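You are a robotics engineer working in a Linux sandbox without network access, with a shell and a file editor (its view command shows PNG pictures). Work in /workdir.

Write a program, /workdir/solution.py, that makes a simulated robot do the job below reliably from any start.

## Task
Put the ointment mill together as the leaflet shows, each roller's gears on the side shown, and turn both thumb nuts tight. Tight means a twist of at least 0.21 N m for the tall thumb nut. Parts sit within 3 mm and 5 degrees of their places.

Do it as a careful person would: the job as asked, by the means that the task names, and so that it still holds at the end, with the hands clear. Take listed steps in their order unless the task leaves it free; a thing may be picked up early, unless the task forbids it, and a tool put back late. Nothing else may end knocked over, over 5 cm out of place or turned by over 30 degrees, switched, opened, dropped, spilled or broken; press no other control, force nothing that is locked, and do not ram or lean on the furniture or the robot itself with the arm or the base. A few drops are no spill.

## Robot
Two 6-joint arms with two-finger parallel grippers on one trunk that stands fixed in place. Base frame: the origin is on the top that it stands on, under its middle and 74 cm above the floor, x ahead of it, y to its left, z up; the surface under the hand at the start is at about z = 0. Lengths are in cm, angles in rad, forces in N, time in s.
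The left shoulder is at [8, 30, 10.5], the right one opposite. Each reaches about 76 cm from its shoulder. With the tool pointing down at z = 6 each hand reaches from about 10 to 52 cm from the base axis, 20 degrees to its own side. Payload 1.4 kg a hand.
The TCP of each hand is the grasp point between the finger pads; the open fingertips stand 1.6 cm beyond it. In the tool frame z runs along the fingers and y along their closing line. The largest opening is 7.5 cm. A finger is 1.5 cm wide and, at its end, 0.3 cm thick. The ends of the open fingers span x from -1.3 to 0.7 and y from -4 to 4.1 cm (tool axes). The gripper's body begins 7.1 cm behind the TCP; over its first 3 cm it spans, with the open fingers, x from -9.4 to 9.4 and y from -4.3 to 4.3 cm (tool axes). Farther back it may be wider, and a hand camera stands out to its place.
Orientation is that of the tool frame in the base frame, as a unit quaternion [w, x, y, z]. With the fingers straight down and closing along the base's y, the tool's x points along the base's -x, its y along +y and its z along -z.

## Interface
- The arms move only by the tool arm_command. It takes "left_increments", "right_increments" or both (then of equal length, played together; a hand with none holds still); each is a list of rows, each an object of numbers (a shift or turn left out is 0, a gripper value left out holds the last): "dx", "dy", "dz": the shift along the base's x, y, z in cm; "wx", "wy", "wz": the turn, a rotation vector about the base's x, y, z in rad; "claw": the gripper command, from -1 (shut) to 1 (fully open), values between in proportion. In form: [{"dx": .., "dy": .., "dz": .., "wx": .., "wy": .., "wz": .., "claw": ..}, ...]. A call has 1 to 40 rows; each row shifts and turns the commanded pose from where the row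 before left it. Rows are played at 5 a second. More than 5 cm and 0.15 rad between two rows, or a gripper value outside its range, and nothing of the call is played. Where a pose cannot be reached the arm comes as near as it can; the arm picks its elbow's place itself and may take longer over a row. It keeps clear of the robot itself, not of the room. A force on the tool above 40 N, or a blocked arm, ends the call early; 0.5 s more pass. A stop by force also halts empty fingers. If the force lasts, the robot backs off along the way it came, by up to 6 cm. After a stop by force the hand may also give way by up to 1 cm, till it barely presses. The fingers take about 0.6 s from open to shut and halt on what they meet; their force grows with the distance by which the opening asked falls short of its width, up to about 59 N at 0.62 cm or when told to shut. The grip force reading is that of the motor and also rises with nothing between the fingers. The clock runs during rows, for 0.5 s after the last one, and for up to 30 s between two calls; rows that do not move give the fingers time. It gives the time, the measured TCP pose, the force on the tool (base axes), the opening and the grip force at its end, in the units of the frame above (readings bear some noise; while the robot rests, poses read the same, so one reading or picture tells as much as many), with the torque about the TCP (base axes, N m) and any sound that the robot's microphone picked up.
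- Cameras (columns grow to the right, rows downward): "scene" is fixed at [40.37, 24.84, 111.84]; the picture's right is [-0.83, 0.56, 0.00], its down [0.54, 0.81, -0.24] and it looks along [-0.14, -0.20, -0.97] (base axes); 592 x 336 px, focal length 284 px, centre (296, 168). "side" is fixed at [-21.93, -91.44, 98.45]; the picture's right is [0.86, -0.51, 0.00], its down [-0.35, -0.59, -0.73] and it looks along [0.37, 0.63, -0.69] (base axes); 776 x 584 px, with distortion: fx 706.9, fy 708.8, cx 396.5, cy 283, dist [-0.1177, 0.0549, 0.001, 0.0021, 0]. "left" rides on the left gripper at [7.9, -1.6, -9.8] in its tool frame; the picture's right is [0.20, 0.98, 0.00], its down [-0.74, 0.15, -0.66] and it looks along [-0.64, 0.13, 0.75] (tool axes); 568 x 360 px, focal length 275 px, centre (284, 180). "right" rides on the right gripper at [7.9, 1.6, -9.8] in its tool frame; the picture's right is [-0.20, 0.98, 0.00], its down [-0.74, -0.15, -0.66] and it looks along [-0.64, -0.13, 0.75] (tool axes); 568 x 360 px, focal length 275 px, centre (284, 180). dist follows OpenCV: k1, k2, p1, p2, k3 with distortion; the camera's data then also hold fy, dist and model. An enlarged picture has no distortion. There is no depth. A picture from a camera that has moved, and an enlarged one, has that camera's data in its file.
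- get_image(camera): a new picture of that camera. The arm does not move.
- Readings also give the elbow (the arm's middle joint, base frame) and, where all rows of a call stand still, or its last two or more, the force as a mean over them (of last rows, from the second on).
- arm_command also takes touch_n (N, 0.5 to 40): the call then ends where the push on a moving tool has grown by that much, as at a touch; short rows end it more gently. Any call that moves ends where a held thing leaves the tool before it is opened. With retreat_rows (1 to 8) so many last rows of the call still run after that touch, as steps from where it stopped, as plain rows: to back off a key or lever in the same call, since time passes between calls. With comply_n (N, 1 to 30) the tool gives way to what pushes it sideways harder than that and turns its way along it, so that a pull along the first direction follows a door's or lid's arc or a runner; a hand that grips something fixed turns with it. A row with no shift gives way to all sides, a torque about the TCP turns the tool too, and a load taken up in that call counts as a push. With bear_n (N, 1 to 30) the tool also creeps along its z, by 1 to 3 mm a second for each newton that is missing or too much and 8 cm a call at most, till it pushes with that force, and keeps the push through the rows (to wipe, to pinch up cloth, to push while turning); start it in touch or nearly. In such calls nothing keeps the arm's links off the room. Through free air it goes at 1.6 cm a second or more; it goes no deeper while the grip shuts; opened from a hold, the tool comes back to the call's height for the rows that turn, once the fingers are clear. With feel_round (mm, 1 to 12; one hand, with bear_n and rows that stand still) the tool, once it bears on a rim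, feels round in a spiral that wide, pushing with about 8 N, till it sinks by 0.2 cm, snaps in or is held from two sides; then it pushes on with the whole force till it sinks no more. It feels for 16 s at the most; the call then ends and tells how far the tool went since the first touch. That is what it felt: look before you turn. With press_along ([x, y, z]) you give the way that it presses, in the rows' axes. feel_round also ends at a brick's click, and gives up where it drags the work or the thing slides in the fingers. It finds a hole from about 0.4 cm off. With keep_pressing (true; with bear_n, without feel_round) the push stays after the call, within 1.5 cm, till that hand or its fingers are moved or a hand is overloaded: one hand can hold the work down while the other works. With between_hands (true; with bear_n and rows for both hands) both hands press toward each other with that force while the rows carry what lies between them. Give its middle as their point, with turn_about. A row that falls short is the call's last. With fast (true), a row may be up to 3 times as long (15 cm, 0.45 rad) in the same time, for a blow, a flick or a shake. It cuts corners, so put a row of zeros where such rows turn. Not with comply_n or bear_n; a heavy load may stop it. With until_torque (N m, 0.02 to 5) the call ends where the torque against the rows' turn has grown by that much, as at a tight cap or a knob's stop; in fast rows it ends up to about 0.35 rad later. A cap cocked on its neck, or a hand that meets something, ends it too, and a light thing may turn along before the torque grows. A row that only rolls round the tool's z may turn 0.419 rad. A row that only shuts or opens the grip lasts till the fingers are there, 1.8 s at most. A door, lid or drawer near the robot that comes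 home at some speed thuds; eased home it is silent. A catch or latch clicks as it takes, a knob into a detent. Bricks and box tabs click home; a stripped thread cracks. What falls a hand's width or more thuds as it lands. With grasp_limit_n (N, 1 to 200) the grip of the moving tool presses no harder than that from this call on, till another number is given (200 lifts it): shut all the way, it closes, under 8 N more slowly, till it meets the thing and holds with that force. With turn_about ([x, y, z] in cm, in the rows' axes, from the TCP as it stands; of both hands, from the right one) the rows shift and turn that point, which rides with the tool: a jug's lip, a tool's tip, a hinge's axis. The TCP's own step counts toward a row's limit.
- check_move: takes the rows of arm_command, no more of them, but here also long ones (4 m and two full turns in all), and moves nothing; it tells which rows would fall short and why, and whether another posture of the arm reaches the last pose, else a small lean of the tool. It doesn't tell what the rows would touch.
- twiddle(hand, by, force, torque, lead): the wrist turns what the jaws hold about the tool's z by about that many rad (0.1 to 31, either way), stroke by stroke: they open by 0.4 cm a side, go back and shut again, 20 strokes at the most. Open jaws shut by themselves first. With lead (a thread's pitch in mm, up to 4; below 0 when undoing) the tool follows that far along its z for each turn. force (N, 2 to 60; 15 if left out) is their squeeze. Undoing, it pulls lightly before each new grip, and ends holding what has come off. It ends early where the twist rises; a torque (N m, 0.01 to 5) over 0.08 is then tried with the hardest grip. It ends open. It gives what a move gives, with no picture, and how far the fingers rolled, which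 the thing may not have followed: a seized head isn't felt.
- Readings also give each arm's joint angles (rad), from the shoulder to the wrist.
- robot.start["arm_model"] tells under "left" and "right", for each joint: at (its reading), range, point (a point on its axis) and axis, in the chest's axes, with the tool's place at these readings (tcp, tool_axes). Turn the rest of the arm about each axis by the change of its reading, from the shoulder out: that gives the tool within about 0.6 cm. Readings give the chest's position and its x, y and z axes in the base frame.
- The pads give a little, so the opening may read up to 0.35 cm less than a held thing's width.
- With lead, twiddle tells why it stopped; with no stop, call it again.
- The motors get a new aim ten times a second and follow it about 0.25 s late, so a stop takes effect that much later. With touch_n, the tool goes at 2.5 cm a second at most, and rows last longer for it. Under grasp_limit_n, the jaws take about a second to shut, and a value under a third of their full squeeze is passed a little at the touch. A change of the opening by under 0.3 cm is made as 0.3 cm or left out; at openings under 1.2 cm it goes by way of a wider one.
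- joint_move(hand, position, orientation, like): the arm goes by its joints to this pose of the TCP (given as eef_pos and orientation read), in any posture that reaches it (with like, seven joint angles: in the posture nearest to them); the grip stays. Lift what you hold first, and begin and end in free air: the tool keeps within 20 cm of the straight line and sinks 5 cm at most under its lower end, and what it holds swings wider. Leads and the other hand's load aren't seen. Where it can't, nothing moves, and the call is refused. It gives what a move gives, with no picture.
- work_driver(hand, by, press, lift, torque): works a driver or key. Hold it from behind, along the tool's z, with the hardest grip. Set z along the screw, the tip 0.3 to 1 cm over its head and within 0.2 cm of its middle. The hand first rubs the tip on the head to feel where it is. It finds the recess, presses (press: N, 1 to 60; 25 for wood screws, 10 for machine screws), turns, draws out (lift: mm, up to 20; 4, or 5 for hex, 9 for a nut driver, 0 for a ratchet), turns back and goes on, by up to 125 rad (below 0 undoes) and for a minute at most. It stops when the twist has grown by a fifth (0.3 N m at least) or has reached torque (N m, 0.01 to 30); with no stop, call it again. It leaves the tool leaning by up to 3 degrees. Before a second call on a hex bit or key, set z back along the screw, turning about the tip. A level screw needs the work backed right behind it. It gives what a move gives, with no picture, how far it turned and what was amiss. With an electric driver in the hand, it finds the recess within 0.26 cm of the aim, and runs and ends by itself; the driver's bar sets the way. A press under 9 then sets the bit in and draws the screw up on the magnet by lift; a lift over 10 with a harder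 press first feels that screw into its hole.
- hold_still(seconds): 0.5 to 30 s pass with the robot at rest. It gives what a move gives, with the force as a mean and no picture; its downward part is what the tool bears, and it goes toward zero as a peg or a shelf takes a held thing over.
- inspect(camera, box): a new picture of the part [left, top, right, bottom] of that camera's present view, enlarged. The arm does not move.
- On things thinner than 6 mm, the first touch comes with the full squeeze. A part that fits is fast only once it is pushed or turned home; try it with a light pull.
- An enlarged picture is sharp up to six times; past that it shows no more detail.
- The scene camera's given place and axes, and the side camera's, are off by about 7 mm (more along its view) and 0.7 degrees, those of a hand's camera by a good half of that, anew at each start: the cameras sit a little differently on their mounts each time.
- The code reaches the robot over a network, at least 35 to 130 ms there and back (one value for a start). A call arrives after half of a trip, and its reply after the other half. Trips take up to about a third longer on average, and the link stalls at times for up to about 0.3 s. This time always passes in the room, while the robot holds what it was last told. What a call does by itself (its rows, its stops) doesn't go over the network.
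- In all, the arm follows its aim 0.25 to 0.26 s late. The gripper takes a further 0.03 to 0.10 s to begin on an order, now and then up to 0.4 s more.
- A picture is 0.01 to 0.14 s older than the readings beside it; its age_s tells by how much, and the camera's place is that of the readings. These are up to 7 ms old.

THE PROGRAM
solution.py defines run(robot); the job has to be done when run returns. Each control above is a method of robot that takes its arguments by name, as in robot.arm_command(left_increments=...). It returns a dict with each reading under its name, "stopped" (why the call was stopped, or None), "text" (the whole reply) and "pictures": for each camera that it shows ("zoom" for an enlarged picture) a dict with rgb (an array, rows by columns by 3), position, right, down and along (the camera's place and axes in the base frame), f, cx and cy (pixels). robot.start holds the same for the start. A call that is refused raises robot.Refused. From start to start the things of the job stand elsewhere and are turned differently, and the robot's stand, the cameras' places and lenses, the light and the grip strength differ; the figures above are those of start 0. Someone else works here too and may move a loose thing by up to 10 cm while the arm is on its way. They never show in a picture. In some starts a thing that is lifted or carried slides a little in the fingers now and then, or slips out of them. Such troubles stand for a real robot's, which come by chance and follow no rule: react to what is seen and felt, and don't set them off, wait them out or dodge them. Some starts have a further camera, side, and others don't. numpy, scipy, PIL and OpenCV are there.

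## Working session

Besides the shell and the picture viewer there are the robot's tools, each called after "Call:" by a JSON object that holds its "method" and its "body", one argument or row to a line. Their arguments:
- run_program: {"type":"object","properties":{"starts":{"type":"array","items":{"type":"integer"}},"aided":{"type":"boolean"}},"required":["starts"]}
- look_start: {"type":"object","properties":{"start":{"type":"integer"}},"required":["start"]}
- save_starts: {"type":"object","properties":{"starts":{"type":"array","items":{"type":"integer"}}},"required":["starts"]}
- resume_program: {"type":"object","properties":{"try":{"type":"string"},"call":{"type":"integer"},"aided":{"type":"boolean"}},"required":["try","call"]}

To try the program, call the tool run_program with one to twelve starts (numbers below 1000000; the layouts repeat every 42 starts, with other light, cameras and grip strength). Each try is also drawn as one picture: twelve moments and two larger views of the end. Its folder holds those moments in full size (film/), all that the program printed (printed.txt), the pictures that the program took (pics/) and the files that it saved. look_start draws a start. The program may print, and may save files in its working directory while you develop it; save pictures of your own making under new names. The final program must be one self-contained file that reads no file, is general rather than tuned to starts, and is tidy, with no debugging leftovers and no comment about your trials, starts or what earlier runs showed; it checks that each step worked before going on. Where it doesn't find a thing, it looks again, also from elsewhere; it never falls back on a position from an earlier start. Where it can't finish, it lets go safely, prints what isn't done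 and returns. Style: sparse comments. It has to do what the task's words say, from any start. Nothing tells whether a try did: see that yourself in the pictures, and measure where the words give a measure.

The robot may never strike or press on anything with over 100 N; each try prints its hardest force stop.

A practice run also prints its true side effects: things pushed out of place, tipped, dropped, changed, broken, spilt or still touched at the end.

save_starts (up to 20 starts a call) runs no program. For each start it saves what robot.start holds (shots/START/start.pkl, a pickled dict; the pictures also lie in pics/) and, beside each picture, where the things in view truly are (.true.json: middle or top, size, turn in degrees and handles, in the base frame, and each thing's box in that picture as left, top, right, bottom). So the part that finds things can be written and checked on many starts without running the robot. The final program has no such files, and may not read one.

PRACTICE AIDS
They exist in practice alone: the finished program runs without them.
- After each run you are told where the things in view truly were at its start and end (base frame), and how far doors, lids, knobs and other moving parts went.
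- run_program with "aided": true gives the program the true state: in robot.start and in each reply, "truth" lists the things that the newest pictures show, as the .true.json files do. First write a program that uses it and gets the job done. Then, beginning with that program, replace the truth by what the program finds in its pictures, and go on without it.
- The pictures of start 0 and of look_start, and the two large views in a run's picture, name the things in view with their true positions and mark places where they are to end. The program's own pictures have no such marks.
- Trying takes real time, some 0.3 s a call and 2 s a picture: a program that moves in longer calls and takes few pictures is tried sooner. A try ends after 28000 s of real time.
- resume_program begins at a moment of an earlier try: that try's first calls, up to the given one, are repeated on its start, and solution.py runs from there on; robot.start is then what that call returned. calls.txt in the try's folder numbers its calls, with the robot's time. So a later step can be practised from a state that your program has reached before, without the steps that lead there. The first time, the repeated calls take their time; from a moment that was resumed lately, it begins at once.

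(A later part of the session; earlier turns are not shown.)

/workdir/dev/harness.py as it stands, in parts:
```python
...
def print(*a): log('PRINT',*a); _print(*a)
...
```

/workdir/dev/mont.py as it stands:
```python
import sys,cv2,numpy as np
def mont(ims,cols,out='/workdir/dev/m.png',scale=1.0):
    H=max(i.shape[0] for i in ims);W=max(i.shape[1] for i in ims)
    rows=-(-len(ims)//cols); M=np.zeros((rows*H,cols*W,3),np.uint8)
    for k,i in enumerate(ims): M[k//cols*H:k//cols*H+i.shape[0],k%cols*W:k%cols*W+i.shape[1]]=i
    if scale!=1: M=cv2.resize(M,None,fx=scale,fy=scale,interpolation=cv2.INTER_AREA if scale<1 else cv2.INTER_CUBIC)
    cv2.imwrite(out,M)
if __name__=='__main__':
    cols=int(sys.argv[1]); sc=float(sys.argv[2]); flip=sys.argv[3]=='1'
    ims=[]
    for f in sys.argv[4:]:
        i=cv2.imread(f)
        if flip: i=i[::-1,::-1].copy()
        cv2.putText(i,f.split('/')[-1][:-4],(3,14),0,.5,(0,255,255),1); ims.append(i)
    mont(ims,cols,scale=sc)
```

Call:
{"method": "run_program", "body": {
  "starts": [415,416,417,418,419,420,421,422,423,424,425,426]
}}

```text
start 415: the program ran to its end; ended at 1852 s after 1021 calls; force stops 0; side effects: none; picture: runs/050_start415/film.png
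truly, at the start (base frame, cm): drip pan middle [22.3, -8.8, 0.9], turned 97.0 degrees; outlet chute middle [42.7, -11.5, 3.3], turned -94.0 degrees; feed hopper middle [24.6, -23.5, 1.9], turned 48.0 degrees; bearing bar middle [27.6, 0.1, 1.8], turned 83.0 degrees; bearing bar middle [61.3, -24.3, 1.8], turned -155.0 degrees; red geared roller middle [38.9, 45.1, 3.9], turned -24.0 degrees; yellow geared roller middle [41.0, 52.4, 3.9], turned -24.0 degrees; green geared roller middle [35.0, 38.6, 3.9], turned -24.0 degrees; tall thumb nut middle [22.9, 41.0, 1.5], turned 147.0 degrees; tall thumb nut middle [43.1, 28.9, 1.5], turned -145.0 degrees; roller draining rack middle [39.0, 47.7, 2.3], turned -24.0 degrees; batch label box middle [69.9, -43.0, 2.5], turned -102.0 degrees; ointment mill frame middle [30.4, 15.0, 7.2], turned -90.0 degrees; leaflet middle [61.6, 5.7, 13.3], turned -93.0 degrees
truly, at the end (base frame, cm): drip pan middle [32.6, 15.1, 3.9], turned 91.0 degrees; outlet chute middle [23.6, 15.1, 6.3], turned -90.0 degrees; feed hopper middle [35.1, 15.0, 12.6], turned 90.0 degrees; bearing bar middle [32.9, 21.3, 10.9], turned -90.0 degrees; bearing bar middle [32.9, 8.7, 10.9], turned -90.0 degrees; red geared roller middle [37.2, 14.2, 8.5], turned -90.0 degrees; yellow geared roller middle [33.0, 15.0, 8.5], turned -90.0 degrees; green geared roller middle [28.7, 14.9, 8.5], turned -90.0 degrees; tall thumb nut middle [35.0, 8.7, 14.6], turned -23.0 degrees; tall thumb nut middle [35.0, 21.2, 14.6], turned 162.0 degrees
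The mill is put together and both thumb nuts are tight.

start 416: the program ran to its end; ended at 1601 s after 922 calls; force stops 0; side effects: none; picture: runs/050_start416/film.png
truly, at the start (base frame, cm): drip pan middle [25.7, -6.0, 0.9], turned -43.0 degrees; outlet chute middle [48.7, 19.8, 3.3], turned 86.0 degrees; feed hopper middle [46.0, -24.9, 1.9], turned 143.0 degrees; bearing bar middle [20.4, -22.1, 1.8], turned -1.0 degrees; bearing bar middle [58.4, -20.9, 1.8], turned -153.0 degrees; red geared roller middle [37.8, 41.6, 3.9], turned 1.0 degrees; yellow geared roller middle [36.8, 49.1, 3.9], turned 1.0 degrees; green geared roller middle [37.0, 34.1, 3.9], turned 1.0 degrees; tall thumb nut middle [51.5, 31.4, 1.5], turned 77.0 degrees; tall thumb nut middle [10.1, 48.6, 1.5], turned -143.0 degrees; roller draining rack middle [36.9, 44.0, 2.3], turned 1.0 degrees; batch label box middle [69.9, -43.0, 2.5], turned -102.0 degrees; ointment mill frame middle [30.4, 15.0, 7.2], turned -90.0 degrees
truly, at the end (base frame, cm): drip pan middle [32.6, 15.0, 3.9], turned -90.0 degrees; outlet chute middle [23.5, 15.0, 6.3], turned -90.0 degrees; feed hopper middle [35.0, 15.0, 12.6], turned -90.0 degrees; bearing bar middle [32.9, 8.7, 10.9], turned -90.0 degrees; bearing bar middle [33.0, 21.3, 10.9], turned -90.0 degrees; red geared roller middle [37.1, 14.1, 8.5], turned -90.0 degrees; yellow geared roller middle [33.0, 14.9, 8.5], turned -90.0 degrees; green geared roller middle [28.8, 14.9, 8.5], turned -90.0 degrees; tall thumb nut middle [35.0, 21.3, 14.6], turned 38.0 degrees; tall thumb nut middle [35.0, 8.8, 14.6], turned 0.0 degrees
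The mill is put together and both thumb nuts are tight.

start 417: the program ran to its end; ended at 1686 s after 884 calls; force stops 0; side effects: none; picture: runs/050_start417/film.png
truly, at the start (base frame, cm): drip pan middle [23.7, -10.9, 0.9], turned -47.0 degrees; outlet chute middle [59.0, -15.2, 3.3], turned 142.0 degrees; feed hopper middle [24.1, -34.0, 1.9], turned 79.0 degrees; bearing bar middle [39.9, -13.3, 1.8], turned -163.0 degrees; bearing bar middle [46.6, -33.5, 1.8], turned -46.0 degrees; red geared roller middle [34.0, 36.5, 3.9], turned 0.0 degrees; yellow geared roller middle [33.1, 44.0, 3.9], turned 0.0 degrees; green geared roller middle [33.1, 29.0, 3.9], turned 0.0 degrees; tall thumb nut middle [46.4, 30.3, 1.5], turned -106.0 degrees; tall thumb nut middle [20.8, 53.2, 1.5], turned 41.0 degrees; roller draining rack middle [33.1, 38.9, 2.3], turned 0.0 degrees; ointment mill frame middle [30.4, 15.0, 7.2], turned -90.0 degrees; leaflet middle [64.9, 15.5, 13.3], turned -92.0 degrees; batch label box middle [69.9, -43.0, 2.5], turned -102.0 degrees
truly, at the end (base frame, cm): drip pan middle [32.8, 14.8, 3.9], turned -90.0 degrees; outlet chute middle [23.6, 15.0, 6.3], turned -91.0 degrees; feed hopper middle [35.0, 14.9, 12.6], turned 89.0 degrees; bearing bar middle [32.9, 8.7, 10.9], turned -90.0 degrees; bearing bar middle [32.9, 21.2, 10.9], turned -90.0 degrees; red geared roller middle [37.1, 14.0, 8.5], turned -90.0 degrees; yellow geared roller middle [32.9, 15.0, 8.5], turned -90.0 degrees; green geared roller middle [28.7, 15.0, 8.5], turned -89.0 degrees; tall thumb nut middle [35.0, 21.2, 14.6], turned -176.0 degrees; tall thumb nut middle [35.0, 8.7, 14.6], turned -80.0 degrees
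The mill is put together and both thumb nuts are tight.

start 418: the program ran to its end; ended at 1560 s after 883 calls; force stops 0; side effects: none; picture: runs/050_start418/film.png
truly, at the start (base frame, cm): drip pan middle [18.2, -20.1, 0.9], turned -8.0 degrees; outlet chute middle [41.9, -9.2, 3.3], turned -119.0 degrees; feed hopper middle [38.7, -36.0, 1.9], turned 52.0 degrees; bearing bar middle [59.2, -20.8, 1.8], turned -34.0 degrees; bearing bar middle [27.8, -1.7, 1.8], turned 115.0 degrees; red geared roller middle [41.8, 41.2, 3.9], turned -4.0 degrees; yellow geared roller middle [41.4, 48.7, 3.9], turned -4.0 degrees; green geared roller middle [40.4, 33.8, 3.9], turned -4.0 degrees; tall thumb nut middle [44.8, 65.9, 1.5], turned -41.0 degrees; tall thumb nut middle [27.0, 33.9, 1.5], turned -12.0 degrees; roller draining rack middle [41.0, 43.7, 2.3], turned -4.0 degrees; ointment mill frame middle [30.4, 15.0, 7.2], turned -90.0 degrees; leaflet middle [62.8, 10.0, 13.3], turned -87.0 degrees; batch label box middle [69.9, -43.0, 2.5], turned -102.0 degrees
truly, at the end (base frame, cm): drip pan middle [32.8, 14.8, 3.9], turned 90.0 degrees; outlet chute middle [23.5, 15.0, 6.3], turned -90.0 degrees; feed hopper middle [35.0, 15.0, 12.6], turned 90.0 degrees; bearing bar middle [32.9, 21.2, 10.9], turned -90.0 degrees; bearing bar middle [33.0, 8.7, 10.9], turned -90.0 degrees; red geared roller middle [37.2, 14.1, 8.5], turned -90.0 degrees; yellow geared roller middle [32.9, 14.9, 8.5], turned -90.0 degrees; green geared roller middle [28.6, 15.1, 8.5], turned -90.0 degrees; tall thumb nut middle [35.0, 21.3, 14.6], turned -145.0 degrees; tall thumb nut middle [35.0, 8.8, 14.6], turned -28.0 degrees
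The mill is put together and both thumb nuts are tight.

start 419: the program ran to its end; ended at 1550 s after 901 calls; force stops 0; side effects: none; picture: runs/050_start419/film.png
truly, at the start (base frame, cm): drip pan middle [23.1, -25.6, 0.9], turned 112.0 degrees; outlet chute middle [47.2, -19.8, 3.3], turned 16.0 degrees; feed hopper middle [43.4, -38.0, 1.9], turned -104.0 degrees; bearing bar middle [31.8, -49.1, 1.8], turned -32.0 degrees; bearing bar middle [63.3, -38.7, 1.8], turned 39.0 degrees; red geared roller middle [33.5, 19.9, 3.9], turned 24.0 degrees; yellow geared roller middle [29.6, 26.3, 3.9], turned 24.0 degrees; green geared roller middle [35.7, 12.7, 3.9], turned 24.0 degrees; tall thumb nut middle [43.5, 44.9, 1.5], turned 176.0 degrees; tall thumb nut middle [49.6, 21.3, 1.5], turned -58.0 degrees; roller draining rack middle [31.7, 21.7, 2.3], turned 24.0 degrees; ointment mill frame middle [30.4, -5.0, 7.2], turned -90.0 degrees; leaflet middle [66.3, -5.0, 13.3], turned -90.0 degrees; cream base tub middle [69.9, 55.0, 7.0], turned -78.0 degrees
truly, at the end (base frame, cm): drip pan middle [32.6, -5.0, 3.9], turned -89.0 degrees; outlet chute middle [23.6, -5.0, 6.3], turned -90.0 degrees; feed hopper middle [35.0, -5.0, 12.6], turned -90.0 degrees; bearing bar middle [32.9, 1.2, 10.9], turned -90.0 degrees; bearing bar middle [32.9, -11.3, 10.9], turned -90.0 degrees; red geared roller middle [37.0, -6.0, 8.5], turned -90.0 degrees; yellow geared roller middle [32.9, -5.0, 8.5], turned -90.0 degrees; green geared roller middle [28.7, -5.0, 8.5], turned -90.0 degrees; tall thumb nut middle [35.0, -11.3, 14.6], turned 67.0 degrees; tall thumb nut middle [35.0, 1.2, 14.6], turned -116.0 degrees
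The mill is put together and both thumb nuts are tight.

start 420: the program ran to its end; ended at 1643 s after 940 calls; force stops 0; side effects: none; picture: runs/050_start420/film.png
truly, at the start (base frame, cm): drip pan middle [16.4, -15.5, 0.9], turned -34.0 degrees; outlet chute middle [37.1, -18.9, 3.3], turned -88.0 degrees; feed hopper middle [23.8, -33.2, 1.9], turned -1.0 degrees; bearing bar middle [20.6, -42.8, 1.8], turned -80.0 degrees; bearing bar middle [47.3, -28.2, 1.8], turned -123.0 degrees; red geared roller middle [33.9, 33.5, 3.9], turned -19.0 degrees; yellow geared roller middle [35.5, 40.9, 3.9], turned -19.0 degrees; green geared roller middle [30.6, 26.7, 3.9], turned -19.0 degrees; tall thumb nut middle [50.8, 27.9, 1.5], turned -26.0 degrees; tall thumb nut middle [61.8, 36.4, 1.5], turned -127.0 degrees; roller draining rack middle [33.9, 36.1, 2.3], turned -19.0 degrees; ointment mill frame middle [30.4, 5.0, 7.2], turned -90.0 degrees; leaflet middle [65.1, 9.1, 13.3], turned -89.0 degrees; batch label box middle [69.9, -53.0, 2.5], turned -102.0 degrees
truly, at the end (base frame, cm): drip pan middle [32.7, 5.1, 3.9], turned -90.0 degrees; outlet chute middle [23.5, 5.0, 6.3], turned -90.0 degrees; feed hopper middle [35.1, 4.9, 12.6], turned -90.0 degrees; bearing bar middle [32.9, 11.2, 10.9], turned -90.0 degrees; bearing bar middle [32.9, -1.3, 10.9], turned -90.0 degrees; red geared roller middle [37.2, 4.1, 8.5], turned -90.0 degrees; yellow geared roller middle [32.9, 5.0, 8.5], turned -90.0 degrees; green geared roller middle [28.6, 4.9, 8.5], turned -90.0 degrees; tall thumb nut middle [35.0, -1.3, 14.6], turned -109.0 degrees; tall thumb nut middle [35.0, 11.2, 14.6], turned 176.0 degrees
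The mill is put together and both thumb nuts are tight.

start 421: the program ran to its end; ended at 1721 s after 907 calls; force stops 0; side effects: none; picture: runs/050_start421/film.png
truly, at the start (base frame, cm): drip pan middle [39.5, -6.0, 0.9], turned 98.0 degrees; outlet chute middle [53.5, -18.2, 3.3], turned 82.0 degrees; feed hopper middle [16.8, -11.9, 1.9], turned 114.0 degrees; bearing bar middle [19.5, 2.8, 1.8], turned 86.0 degrees; bearing bar middle [41.0, -22.9, 1.8], turned -64.0 degrees; red geared roller middle [36.1, 37.0, 3.9], turned 3.0 degrees; yellow geared roller middle [34.8, 44.4, 3.9], turned 3.0 degrees; green geared roller middle [35.6, 29.5, 3.9], turned 3.0 degrees; tall thumb nut middle [38.7, 59.4, 1.5], turned 179.0 degrees; tall thumb nut middle [15.3, 23.0, 1.5], turned 13.0 degrees; roller draining rack middle [35.1, 39.4, 2.3], turned 3.0 degrees; ointment mill frame middle [30.4, 15.0, 7.2], turned -90.0 degrees; leaflet middle [66.3, 13.0, 13.3], turned -90.0 degrees; batch label box middle [69.9, -43.0, 2.5], turned -102.0 degrees
truly, at the end (base frame, cm): drip pan middle [32.7, 15.0, 3.9], turned 90.0 degrees; outlet chute middle [23.5, 15.1, 6.3], turned -90.0 degrees; feed hopper middle [35.1, 15.0, 12.6], turned 90.0 degrees; bearing bar middle [32.9, 21.3, 10.9], turned -90.0 degrees; bearing bar middle [33.0, 8.8, 10.9], turned -90.0 degrees; red geared roller middle [37.2, 14.2, 8.5], turned -90.0 degrees; yellow geared roller middle [33.0, 15.0, 8.5], turned -90.0 degrees; green geared roller middle [28.8, 15.1, 8.5], turned -90.0 degrees; tall thumb nut middle [35.0, 21.2, 14.6], turned 85.0 degrees; tall thumb nut middle [35.0, 8.7, 14.6], turned -97.0 degrees
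The mill is put together and both thumb nuts are tight.

start 422: the program ran to its end; ended at 1634 s after 923 calls; force stops 0; side effects: none; picture: runs/050_start422/film.png
truly, at the start (base frame, cm): drip pan middle [24.1, -5.2, 0.9], turned 57.0 degrees; outlet chute middle [47.2, -3.5, 3.3], turned 82.0 degrees; feed hopper middle [23.1, -24.5, 1.9], turned -133.0 degrees; bearing bar middle [39.6, -17.7, 1.8], turned -135.0 degrees; bearing bar middle [51.9, -30.7, 1.8], turned -63.0 degrees; red geared roller middle [37.6, 36.8, 3.9], turned 2.0 degrees; yellow geared roller middle [36.5, 44.3, 3.9], turned 2.0 degrees; green geared roller middle [36.9, 29.3, 3.9], turned 2.0 degrees; tall thumb nut middle [52.4, 37.9, 1.5], turned -34.0 degrees; tall thumb nut middle [29.4, 54.9, 1.5], turned 85.0 degrees; roller draining rack middle [36.6, 39.2, 2.3], turned 2.0 degrees; ointment mill frame middle [30.4, 15.0, 7.2], turned -90.0 degrees; leaflet middle [66.3, 15.0, 13.3], turned -90.0 degrees; batch label box middle [69.9, -43.0, 2.5], turned -102.0 degrees
truly, at the end (base frame, cm): drip pan middle [32.7, 14.8, 3.9], turned 90.0 degrees; outlet chute middle [23.6, 15.0, 6.3], turned -90.0 degrees; feed hopper middle [35.0, 15.0, 12.6], turned -90.0 degrees; bearing bar middle [32.8, 8.7, 10.9], turned -90.0 degrees; bearing bar middle [32.9, 21.3, 10.9], turned -89.0 degrees; red geared roller middle [37.1, 14.0, 8.5], turned -90.0 degrees; yellow geared roller middle [32.9, 15.1, 8.5], turned -90.0 degrees; green geared roller middle [28.7, 14.9, 8.5], turned -90.0 degrees; tall thumb nut middle [35.0, 21.2, 14.6], turned -76.0 degrees; tall thumb nut middle [35.0, 8.7, 14.6], turned -31.0 degrees
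The mill is put together and both thumb nuts are tight.

start 423: the program ran to its end; ended at 1904 s after 1023 calls; force stops 0; side effects: none; picture: runs/050_start423/film.png
truly, at the start (base frame, cm): drip pan middle [23.0, -22.4, 0.9], turned -48.0 degrees; outlet chute middle [48.6, -6.4, 3.3], turned -61.0 degrees; feed hopper middle [28.2, -44.2, 1.9], turned 114.0 degrees; bearing bar middle [42.0, -28.2, 1.8], turned 170.0 degrees; bearing bar middle [58.2, -29.4, 1.8], turned -118.0 degrees; red geared roller middle [37.9, 33.8, 3.9], turned -6.0 degrees; yellow geared roller middle [37.7, 41.4, 3.9], turned -6.0 degrees; green geared roller middle [36.2, 26.4, 3.9], turned -6.0 degrees; tall thumb nut middle [23.1, 23.5, 1.5], turned 34.0 degrees; tall thumb nut middle [57.4, 28.9, 1.5], turned -100.0 degrees; roller draining rack middle [37.2, 36.3, 2.3], turned -6.0 degrees; ointment mill frame middle [30.4, 5.0, 7.2], turned -90.0 degrees; leaflet middle [66.6, 1.9, 13.3], turned -91.0 degrees; batch label box middle [69.9, -53.0, 2.5], turned -102.0 degrees
truly, at the end (base frame, cm): drip pan middle [32.7, 4.8, 3.9], turned 90.0 degrees; outlet chute middle [23.5, 4.9, 6.3], turned -90.0 degrees; feed hopper middle [35.1, 5.1, 12.6], turned -90.0 degrees; bearing bar middle [32.9, 11.3, 10.9], turned -91.0 degrees; bearing bar middle [32.8, -1.3, 10.9], turned -91.0 degrees; red geared roller middle [37.2, 4.1, 8.5], turned -90.0 degrees; yellow geared roller middle [32.9, 5.0, 8.5], turned -90.0 degrees; green geared roller middle [28.7, 5.0, 8.5], turned -90.0 degrees; tall thumb nut middle [35.0, -1.3, 14.6], turned 72.0 degrees; tall thumb nut middle [35.0, 11.2, 14.6], turned -168.0 degrees
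The mill is put together and both thumb nuts are tight.

start 424: the program ran to its end; ended at 1621 s after 904 calls; force stops 0; side effects: none; picture: runs/050_start424/film.png
truly, at the start (base frame, cm): drip pan middle [21.5, -13.6, 0.9], turned -130.0 degrees; outlet chute middle [40.0, -17.0, 3.3], turned -105.0 degrees; feed hopper middle [36.3, -36.2, 1.9], turned 162.0 degrees; bearing bar middle [22.3, -39.0, 1.8], turned -13.0 degrees; bearing bar middle [55.8, -33.1, 1.8], turned -138.0 degrees; red geared roller middle [28.0, 27.6, 3.9], turned 12.0 degrees; yellow geared roller middle [25.5, 34.7, 3.9], turned 12.0 degrees; green geared roller middle [28.7, 20.0, 3.9], turned 12.0 degrees; tall thumb nut middle [45.8, 17.9, 1.5], turned 108.0 degrees; tall thumb nut middle [20.1, 40.3, 2.0], turned 74.0 degrees; roller draining rack middle [26.6, 29.8, 2.3], turned 12.0 degrees; ointment mill frame middle [30.4, 5.0, 7.2], turned -90.0 degrees; leaflet middle [65.3, 6.7, 13.3], turned -93.0 degrees; batch label box middle [69.9, -53.0, 2.5], turned -102.0 degrees
truly, at the end (base frame, cm): drip pan middle [32.8, 4.8, 3.9], turned -90.0 degrees; outlet chute middle [23.6, 5.0, 6.3], turned -90.0 degrees; feed hopper middle [35.0, 5.1, 12.6], turned -90.0 degrees; bearing bar middle [32.8, -1.2, 10.9], turned -90.0 degrees; bearing bar middle [32.9, 11.3, 10.9], turned -90.0 degrees; red geared roller middle [37.0, 4.2, 8.5], turned -90.0 degrees; yellow geared roller middle [32.9, 5.1, 8.5], turned -90.0 degrees; green geared roller middle [28.7, 4.9, 8.5], turned -90.0 degrees; tall thumb nut middle [35.0, 11.3, 14.6], turned 65.0 degrees; tall thumb nut middle [35.0, -1.2, 14.6], turned -122.0 degrees
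The mill is put together and both thumb nuts are tight.

start 425: the program ran to its end; ended at 1679 s after 915 calls; force stops 0; side effects: none; picture: runs/050_start425/film.png
truly, at the start (base frame, cm): drip pan middle [21.1, -15.1, 0.9], turned 175.0 degrees; outlet chute middle [62.1, -26.2, 3.3], turned -64.0 degrees; feed hopper middle [23.3, -36.0, 1.9], turned 73.0 degrees; bearing bar middle [41.6, -22.1, 1.8], turned 93.0 degrees; bearing bar middle [37.9, -33.5, 1.8], turned -4.0 degrees; red geared roller middle [37.9, 30.3, 3.9], turned -15.0 degrees; yellow geared roller middle [39.0, 37.8, 3.9], turned -15.0 degrees; green geared roller middle [35.0, 23.4, 3.9], turned -15.0 degrees; tall thumb nut middle [17.2, 20.2, 1.5], turned -165.0 degrees; tall thumb nut middle [51.5, 38.4, 1.5], turned -18.0 degrees; roller draining rack middle [37.6, 32.9, 2.3], turned -15.0 degrees; ointment mill frame middle [30.4, 5.0, 7.2], turned -90.0 degrees; leaflet middle [64.9, 8.5, 13.3], turned -87.0 degrees; batch label box middle [69.9, -53.0, 2.5], turned -102.0 degrees
truly, at the end (base frame, cm): drip pan middle [32.7, 4.8, 3.9], turned -90.0 degrees; outlet chute middle [23.5, 5.0, 6.3], turned -90.0 degrees; feed hopper middle [35.0, 5.0, 12.6], turned 90.0 degrees; bearing bar middle [32.9, -1.3, 10.9], turned -90.0 degrees; bearing bar middle [32.9, 11.3, 10.9], turned -90.0 degrees; red geared roller middle [37.0, 4.2, 8.5], turned -90.0 degrees; yellow geared roller middle [32.9, 5.0, 8.5], turned -90.0 degrees; green geared roller middle [28.7, 5.0, 8.5], turned -90.0 degrees; tall thumb nut middle [35.0, -1.3, 14.6], turned 84.0 degrees; tall thumb nut middle [35.0, 11.2, 14.6], turned -87.0 degrees
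The mill is put together and both thumb nuts are tight.

start 426: the program ran to its end; ended at 1671 s after 929 calls; force stops 0; side effects: none; picture: runs/050_start426/film.png
truly, at the start (base frame, cm): drip pan middle [23.1, -22.1, 0.9], turned -77.0 degrees; outlet chute middle [50.6, -30.8, 3.3], turned 112.0 degrees; feed hopper middle [15.7, -43.7, 1.9], turned 92.0 degrees; bearing bar middle [63.6, -31.2, 1.8], turned -47.0 degrees; bearing bar middle [41.2, -43.8, 1.8], turned 166.0 degrees; red geared roller middle [38.4, 23.3, 3.9], turned -1.0 degrees; yellow geared roller middle [37.6, 30.8, 3.9], turned -1.0 degrees; green geared roller middle [37.3, 15.8, 3.9], turned -1.0 degrees; tall thumb nut middle [50.2, 10.0, 1.5], turned 74.0 degrees; tall thumb nut middle [21.6, 23.5, 1.5], turned 58.0 degrees; roller draining rack middle [37.5, 25.7, 2.3], turned -1.0 degrees; leaflet middle [65.7, 5.1, 13.3], turned -90.0 degrees; ointment mill frame middle [30.4, -5.0, 7.2], turned -90.0 degrees; cream base tub middle [69.9, 55.0, 7.0], turned -78.0 degrees
truly, at the end (base frame, cm): drip pan middle [32.7, -4.9, 3.9], turned 90.0 degrees; outlet chute middle [23.5, -5.1, 6.3], turned -90.0 degrees; feed hopper middle [35.0, -5.0, 12.6], turned -90.0 degrees; bearing bar middle [32.9, 1.3, 10.9], turned -90.0 degrees; bearing bar middle [32.9, -11.2, 10.9], turned -90.0 degrees; red geared roller middle [37.0, -5.9, 8.5], turned -90.0 degrees; yellow geared roller middle [32.9, -5.0, 8.5], turned -90.0 degrees; green geared roller middle [28.7, -5.0, 8.5], turned -90.0 degrees; tall thumb nut middle [35.0, 1.2, 14.6], turned 31.0 degrees; tall thumb nut middle [35.0, -11.3, 14.6], turned -103.0 degrees
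The mill is put together and both thumb nuts are tight.
```

```bash
cd /workdir && cat dev/src_050/*.py | cmp - solution.py && cmp solution.py runs/050_start426/solution.py && echo "solution.py is the tested file"; python - <<'EOF'
import cv2,numpy as np,glob,re
ims=[]
for s in range(415,427):
    im=cv2.imread(f'runs/050_start{s}/film.png'); h=im.shape[0]
    c=cv2.resize(im[h-400:,:640],(512,320),interpolation=cv2.INTER_AREA); cv2.putText(c,str(s),(3,30),0,.6,(255,255,255),2); ims.append(c)
    rows=[l.split() for l in open(f'runs/050_start{s}/calls.txt')]
    late=[r[1] for a,r in zip(rows,rows[1:]) if r[3]=='inspect' and a[3]!='inspect' and float(r[1])>100]
    print(s,'mid-job surveys at',late)
cv2.imwrite('dev/m2.png',np.vstack([np.hstack(ims[i:i+3]) for i in range(0,12,3)]))
EOF
cd runs; fs=""; for s in $(seq 415 426); do l=$(ls 050_start$s/pics | grep png | sort -n | tail -1); fs="$fs 050_start$s/pics/$l"; done; python /workdir/dev/mont.py 4 0.65 1 $fs
```

```text
solution.py is the tested file
415 mid-job surveys at []
416 mid-job surveys at []
417 mid-job surveys at []
418 mid-job surveys at []
419 mid-job surveys at []
420 mid-job surveys at []
421 mid-job surveys at []
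422 mid-job surveys at []
423 mid-job surveys at []
424 mid-job surveys at []
425 mid-job surveys at []
426 mid-job surveys at []
```

View /workdir/dev/m2.png

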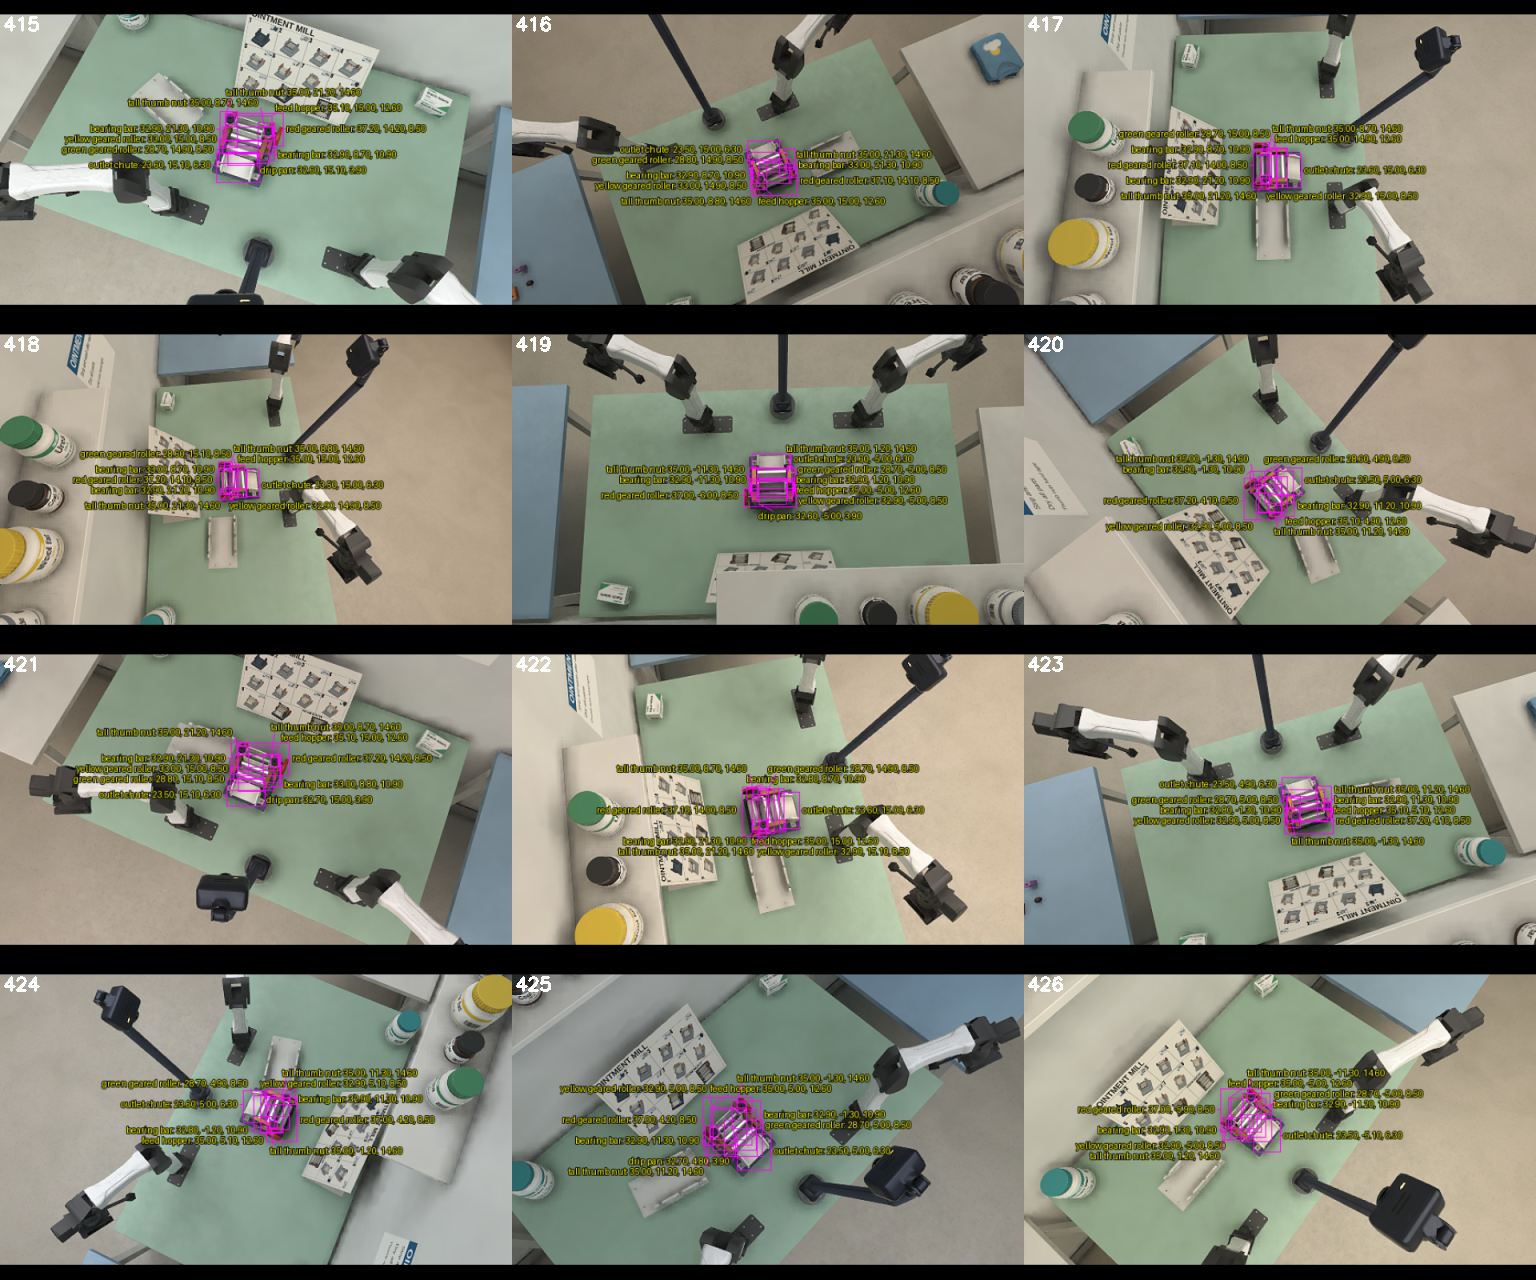

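View /workdir/dev/m.png

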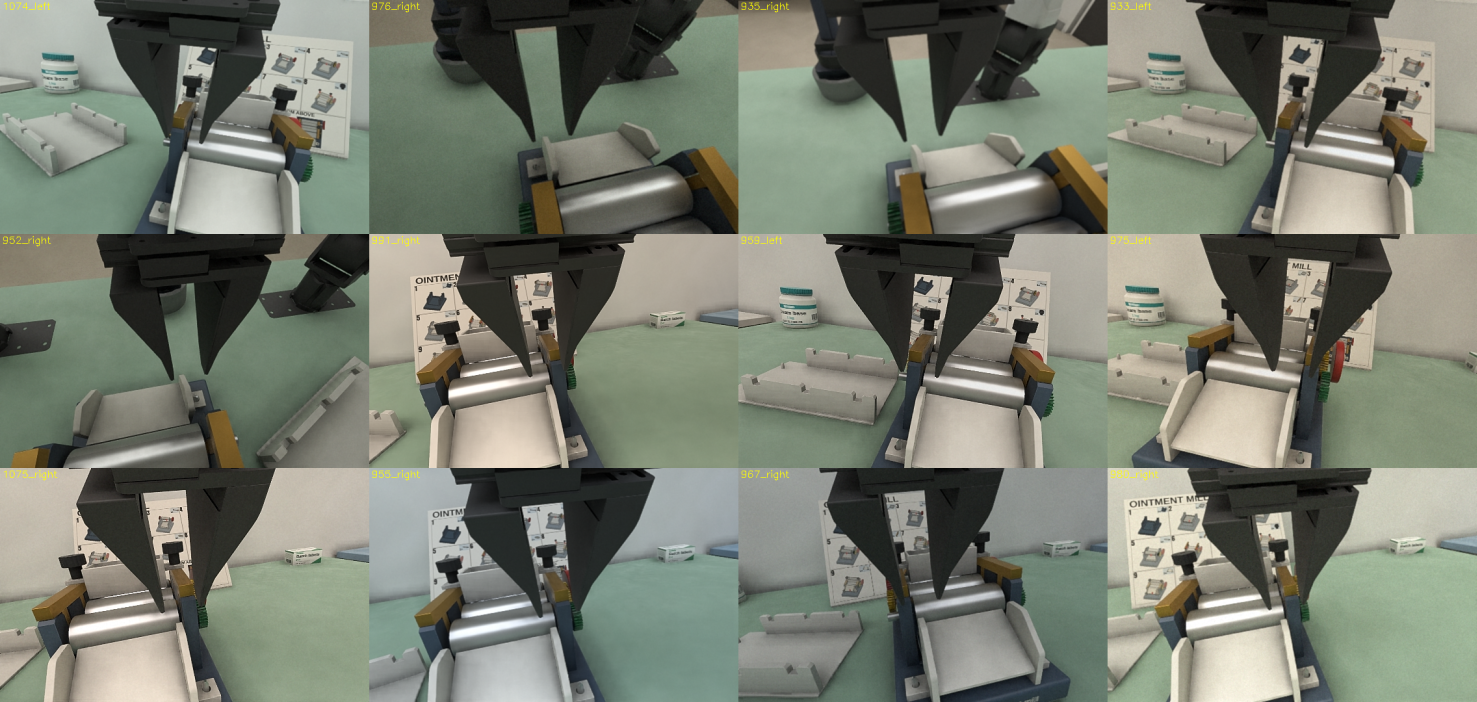

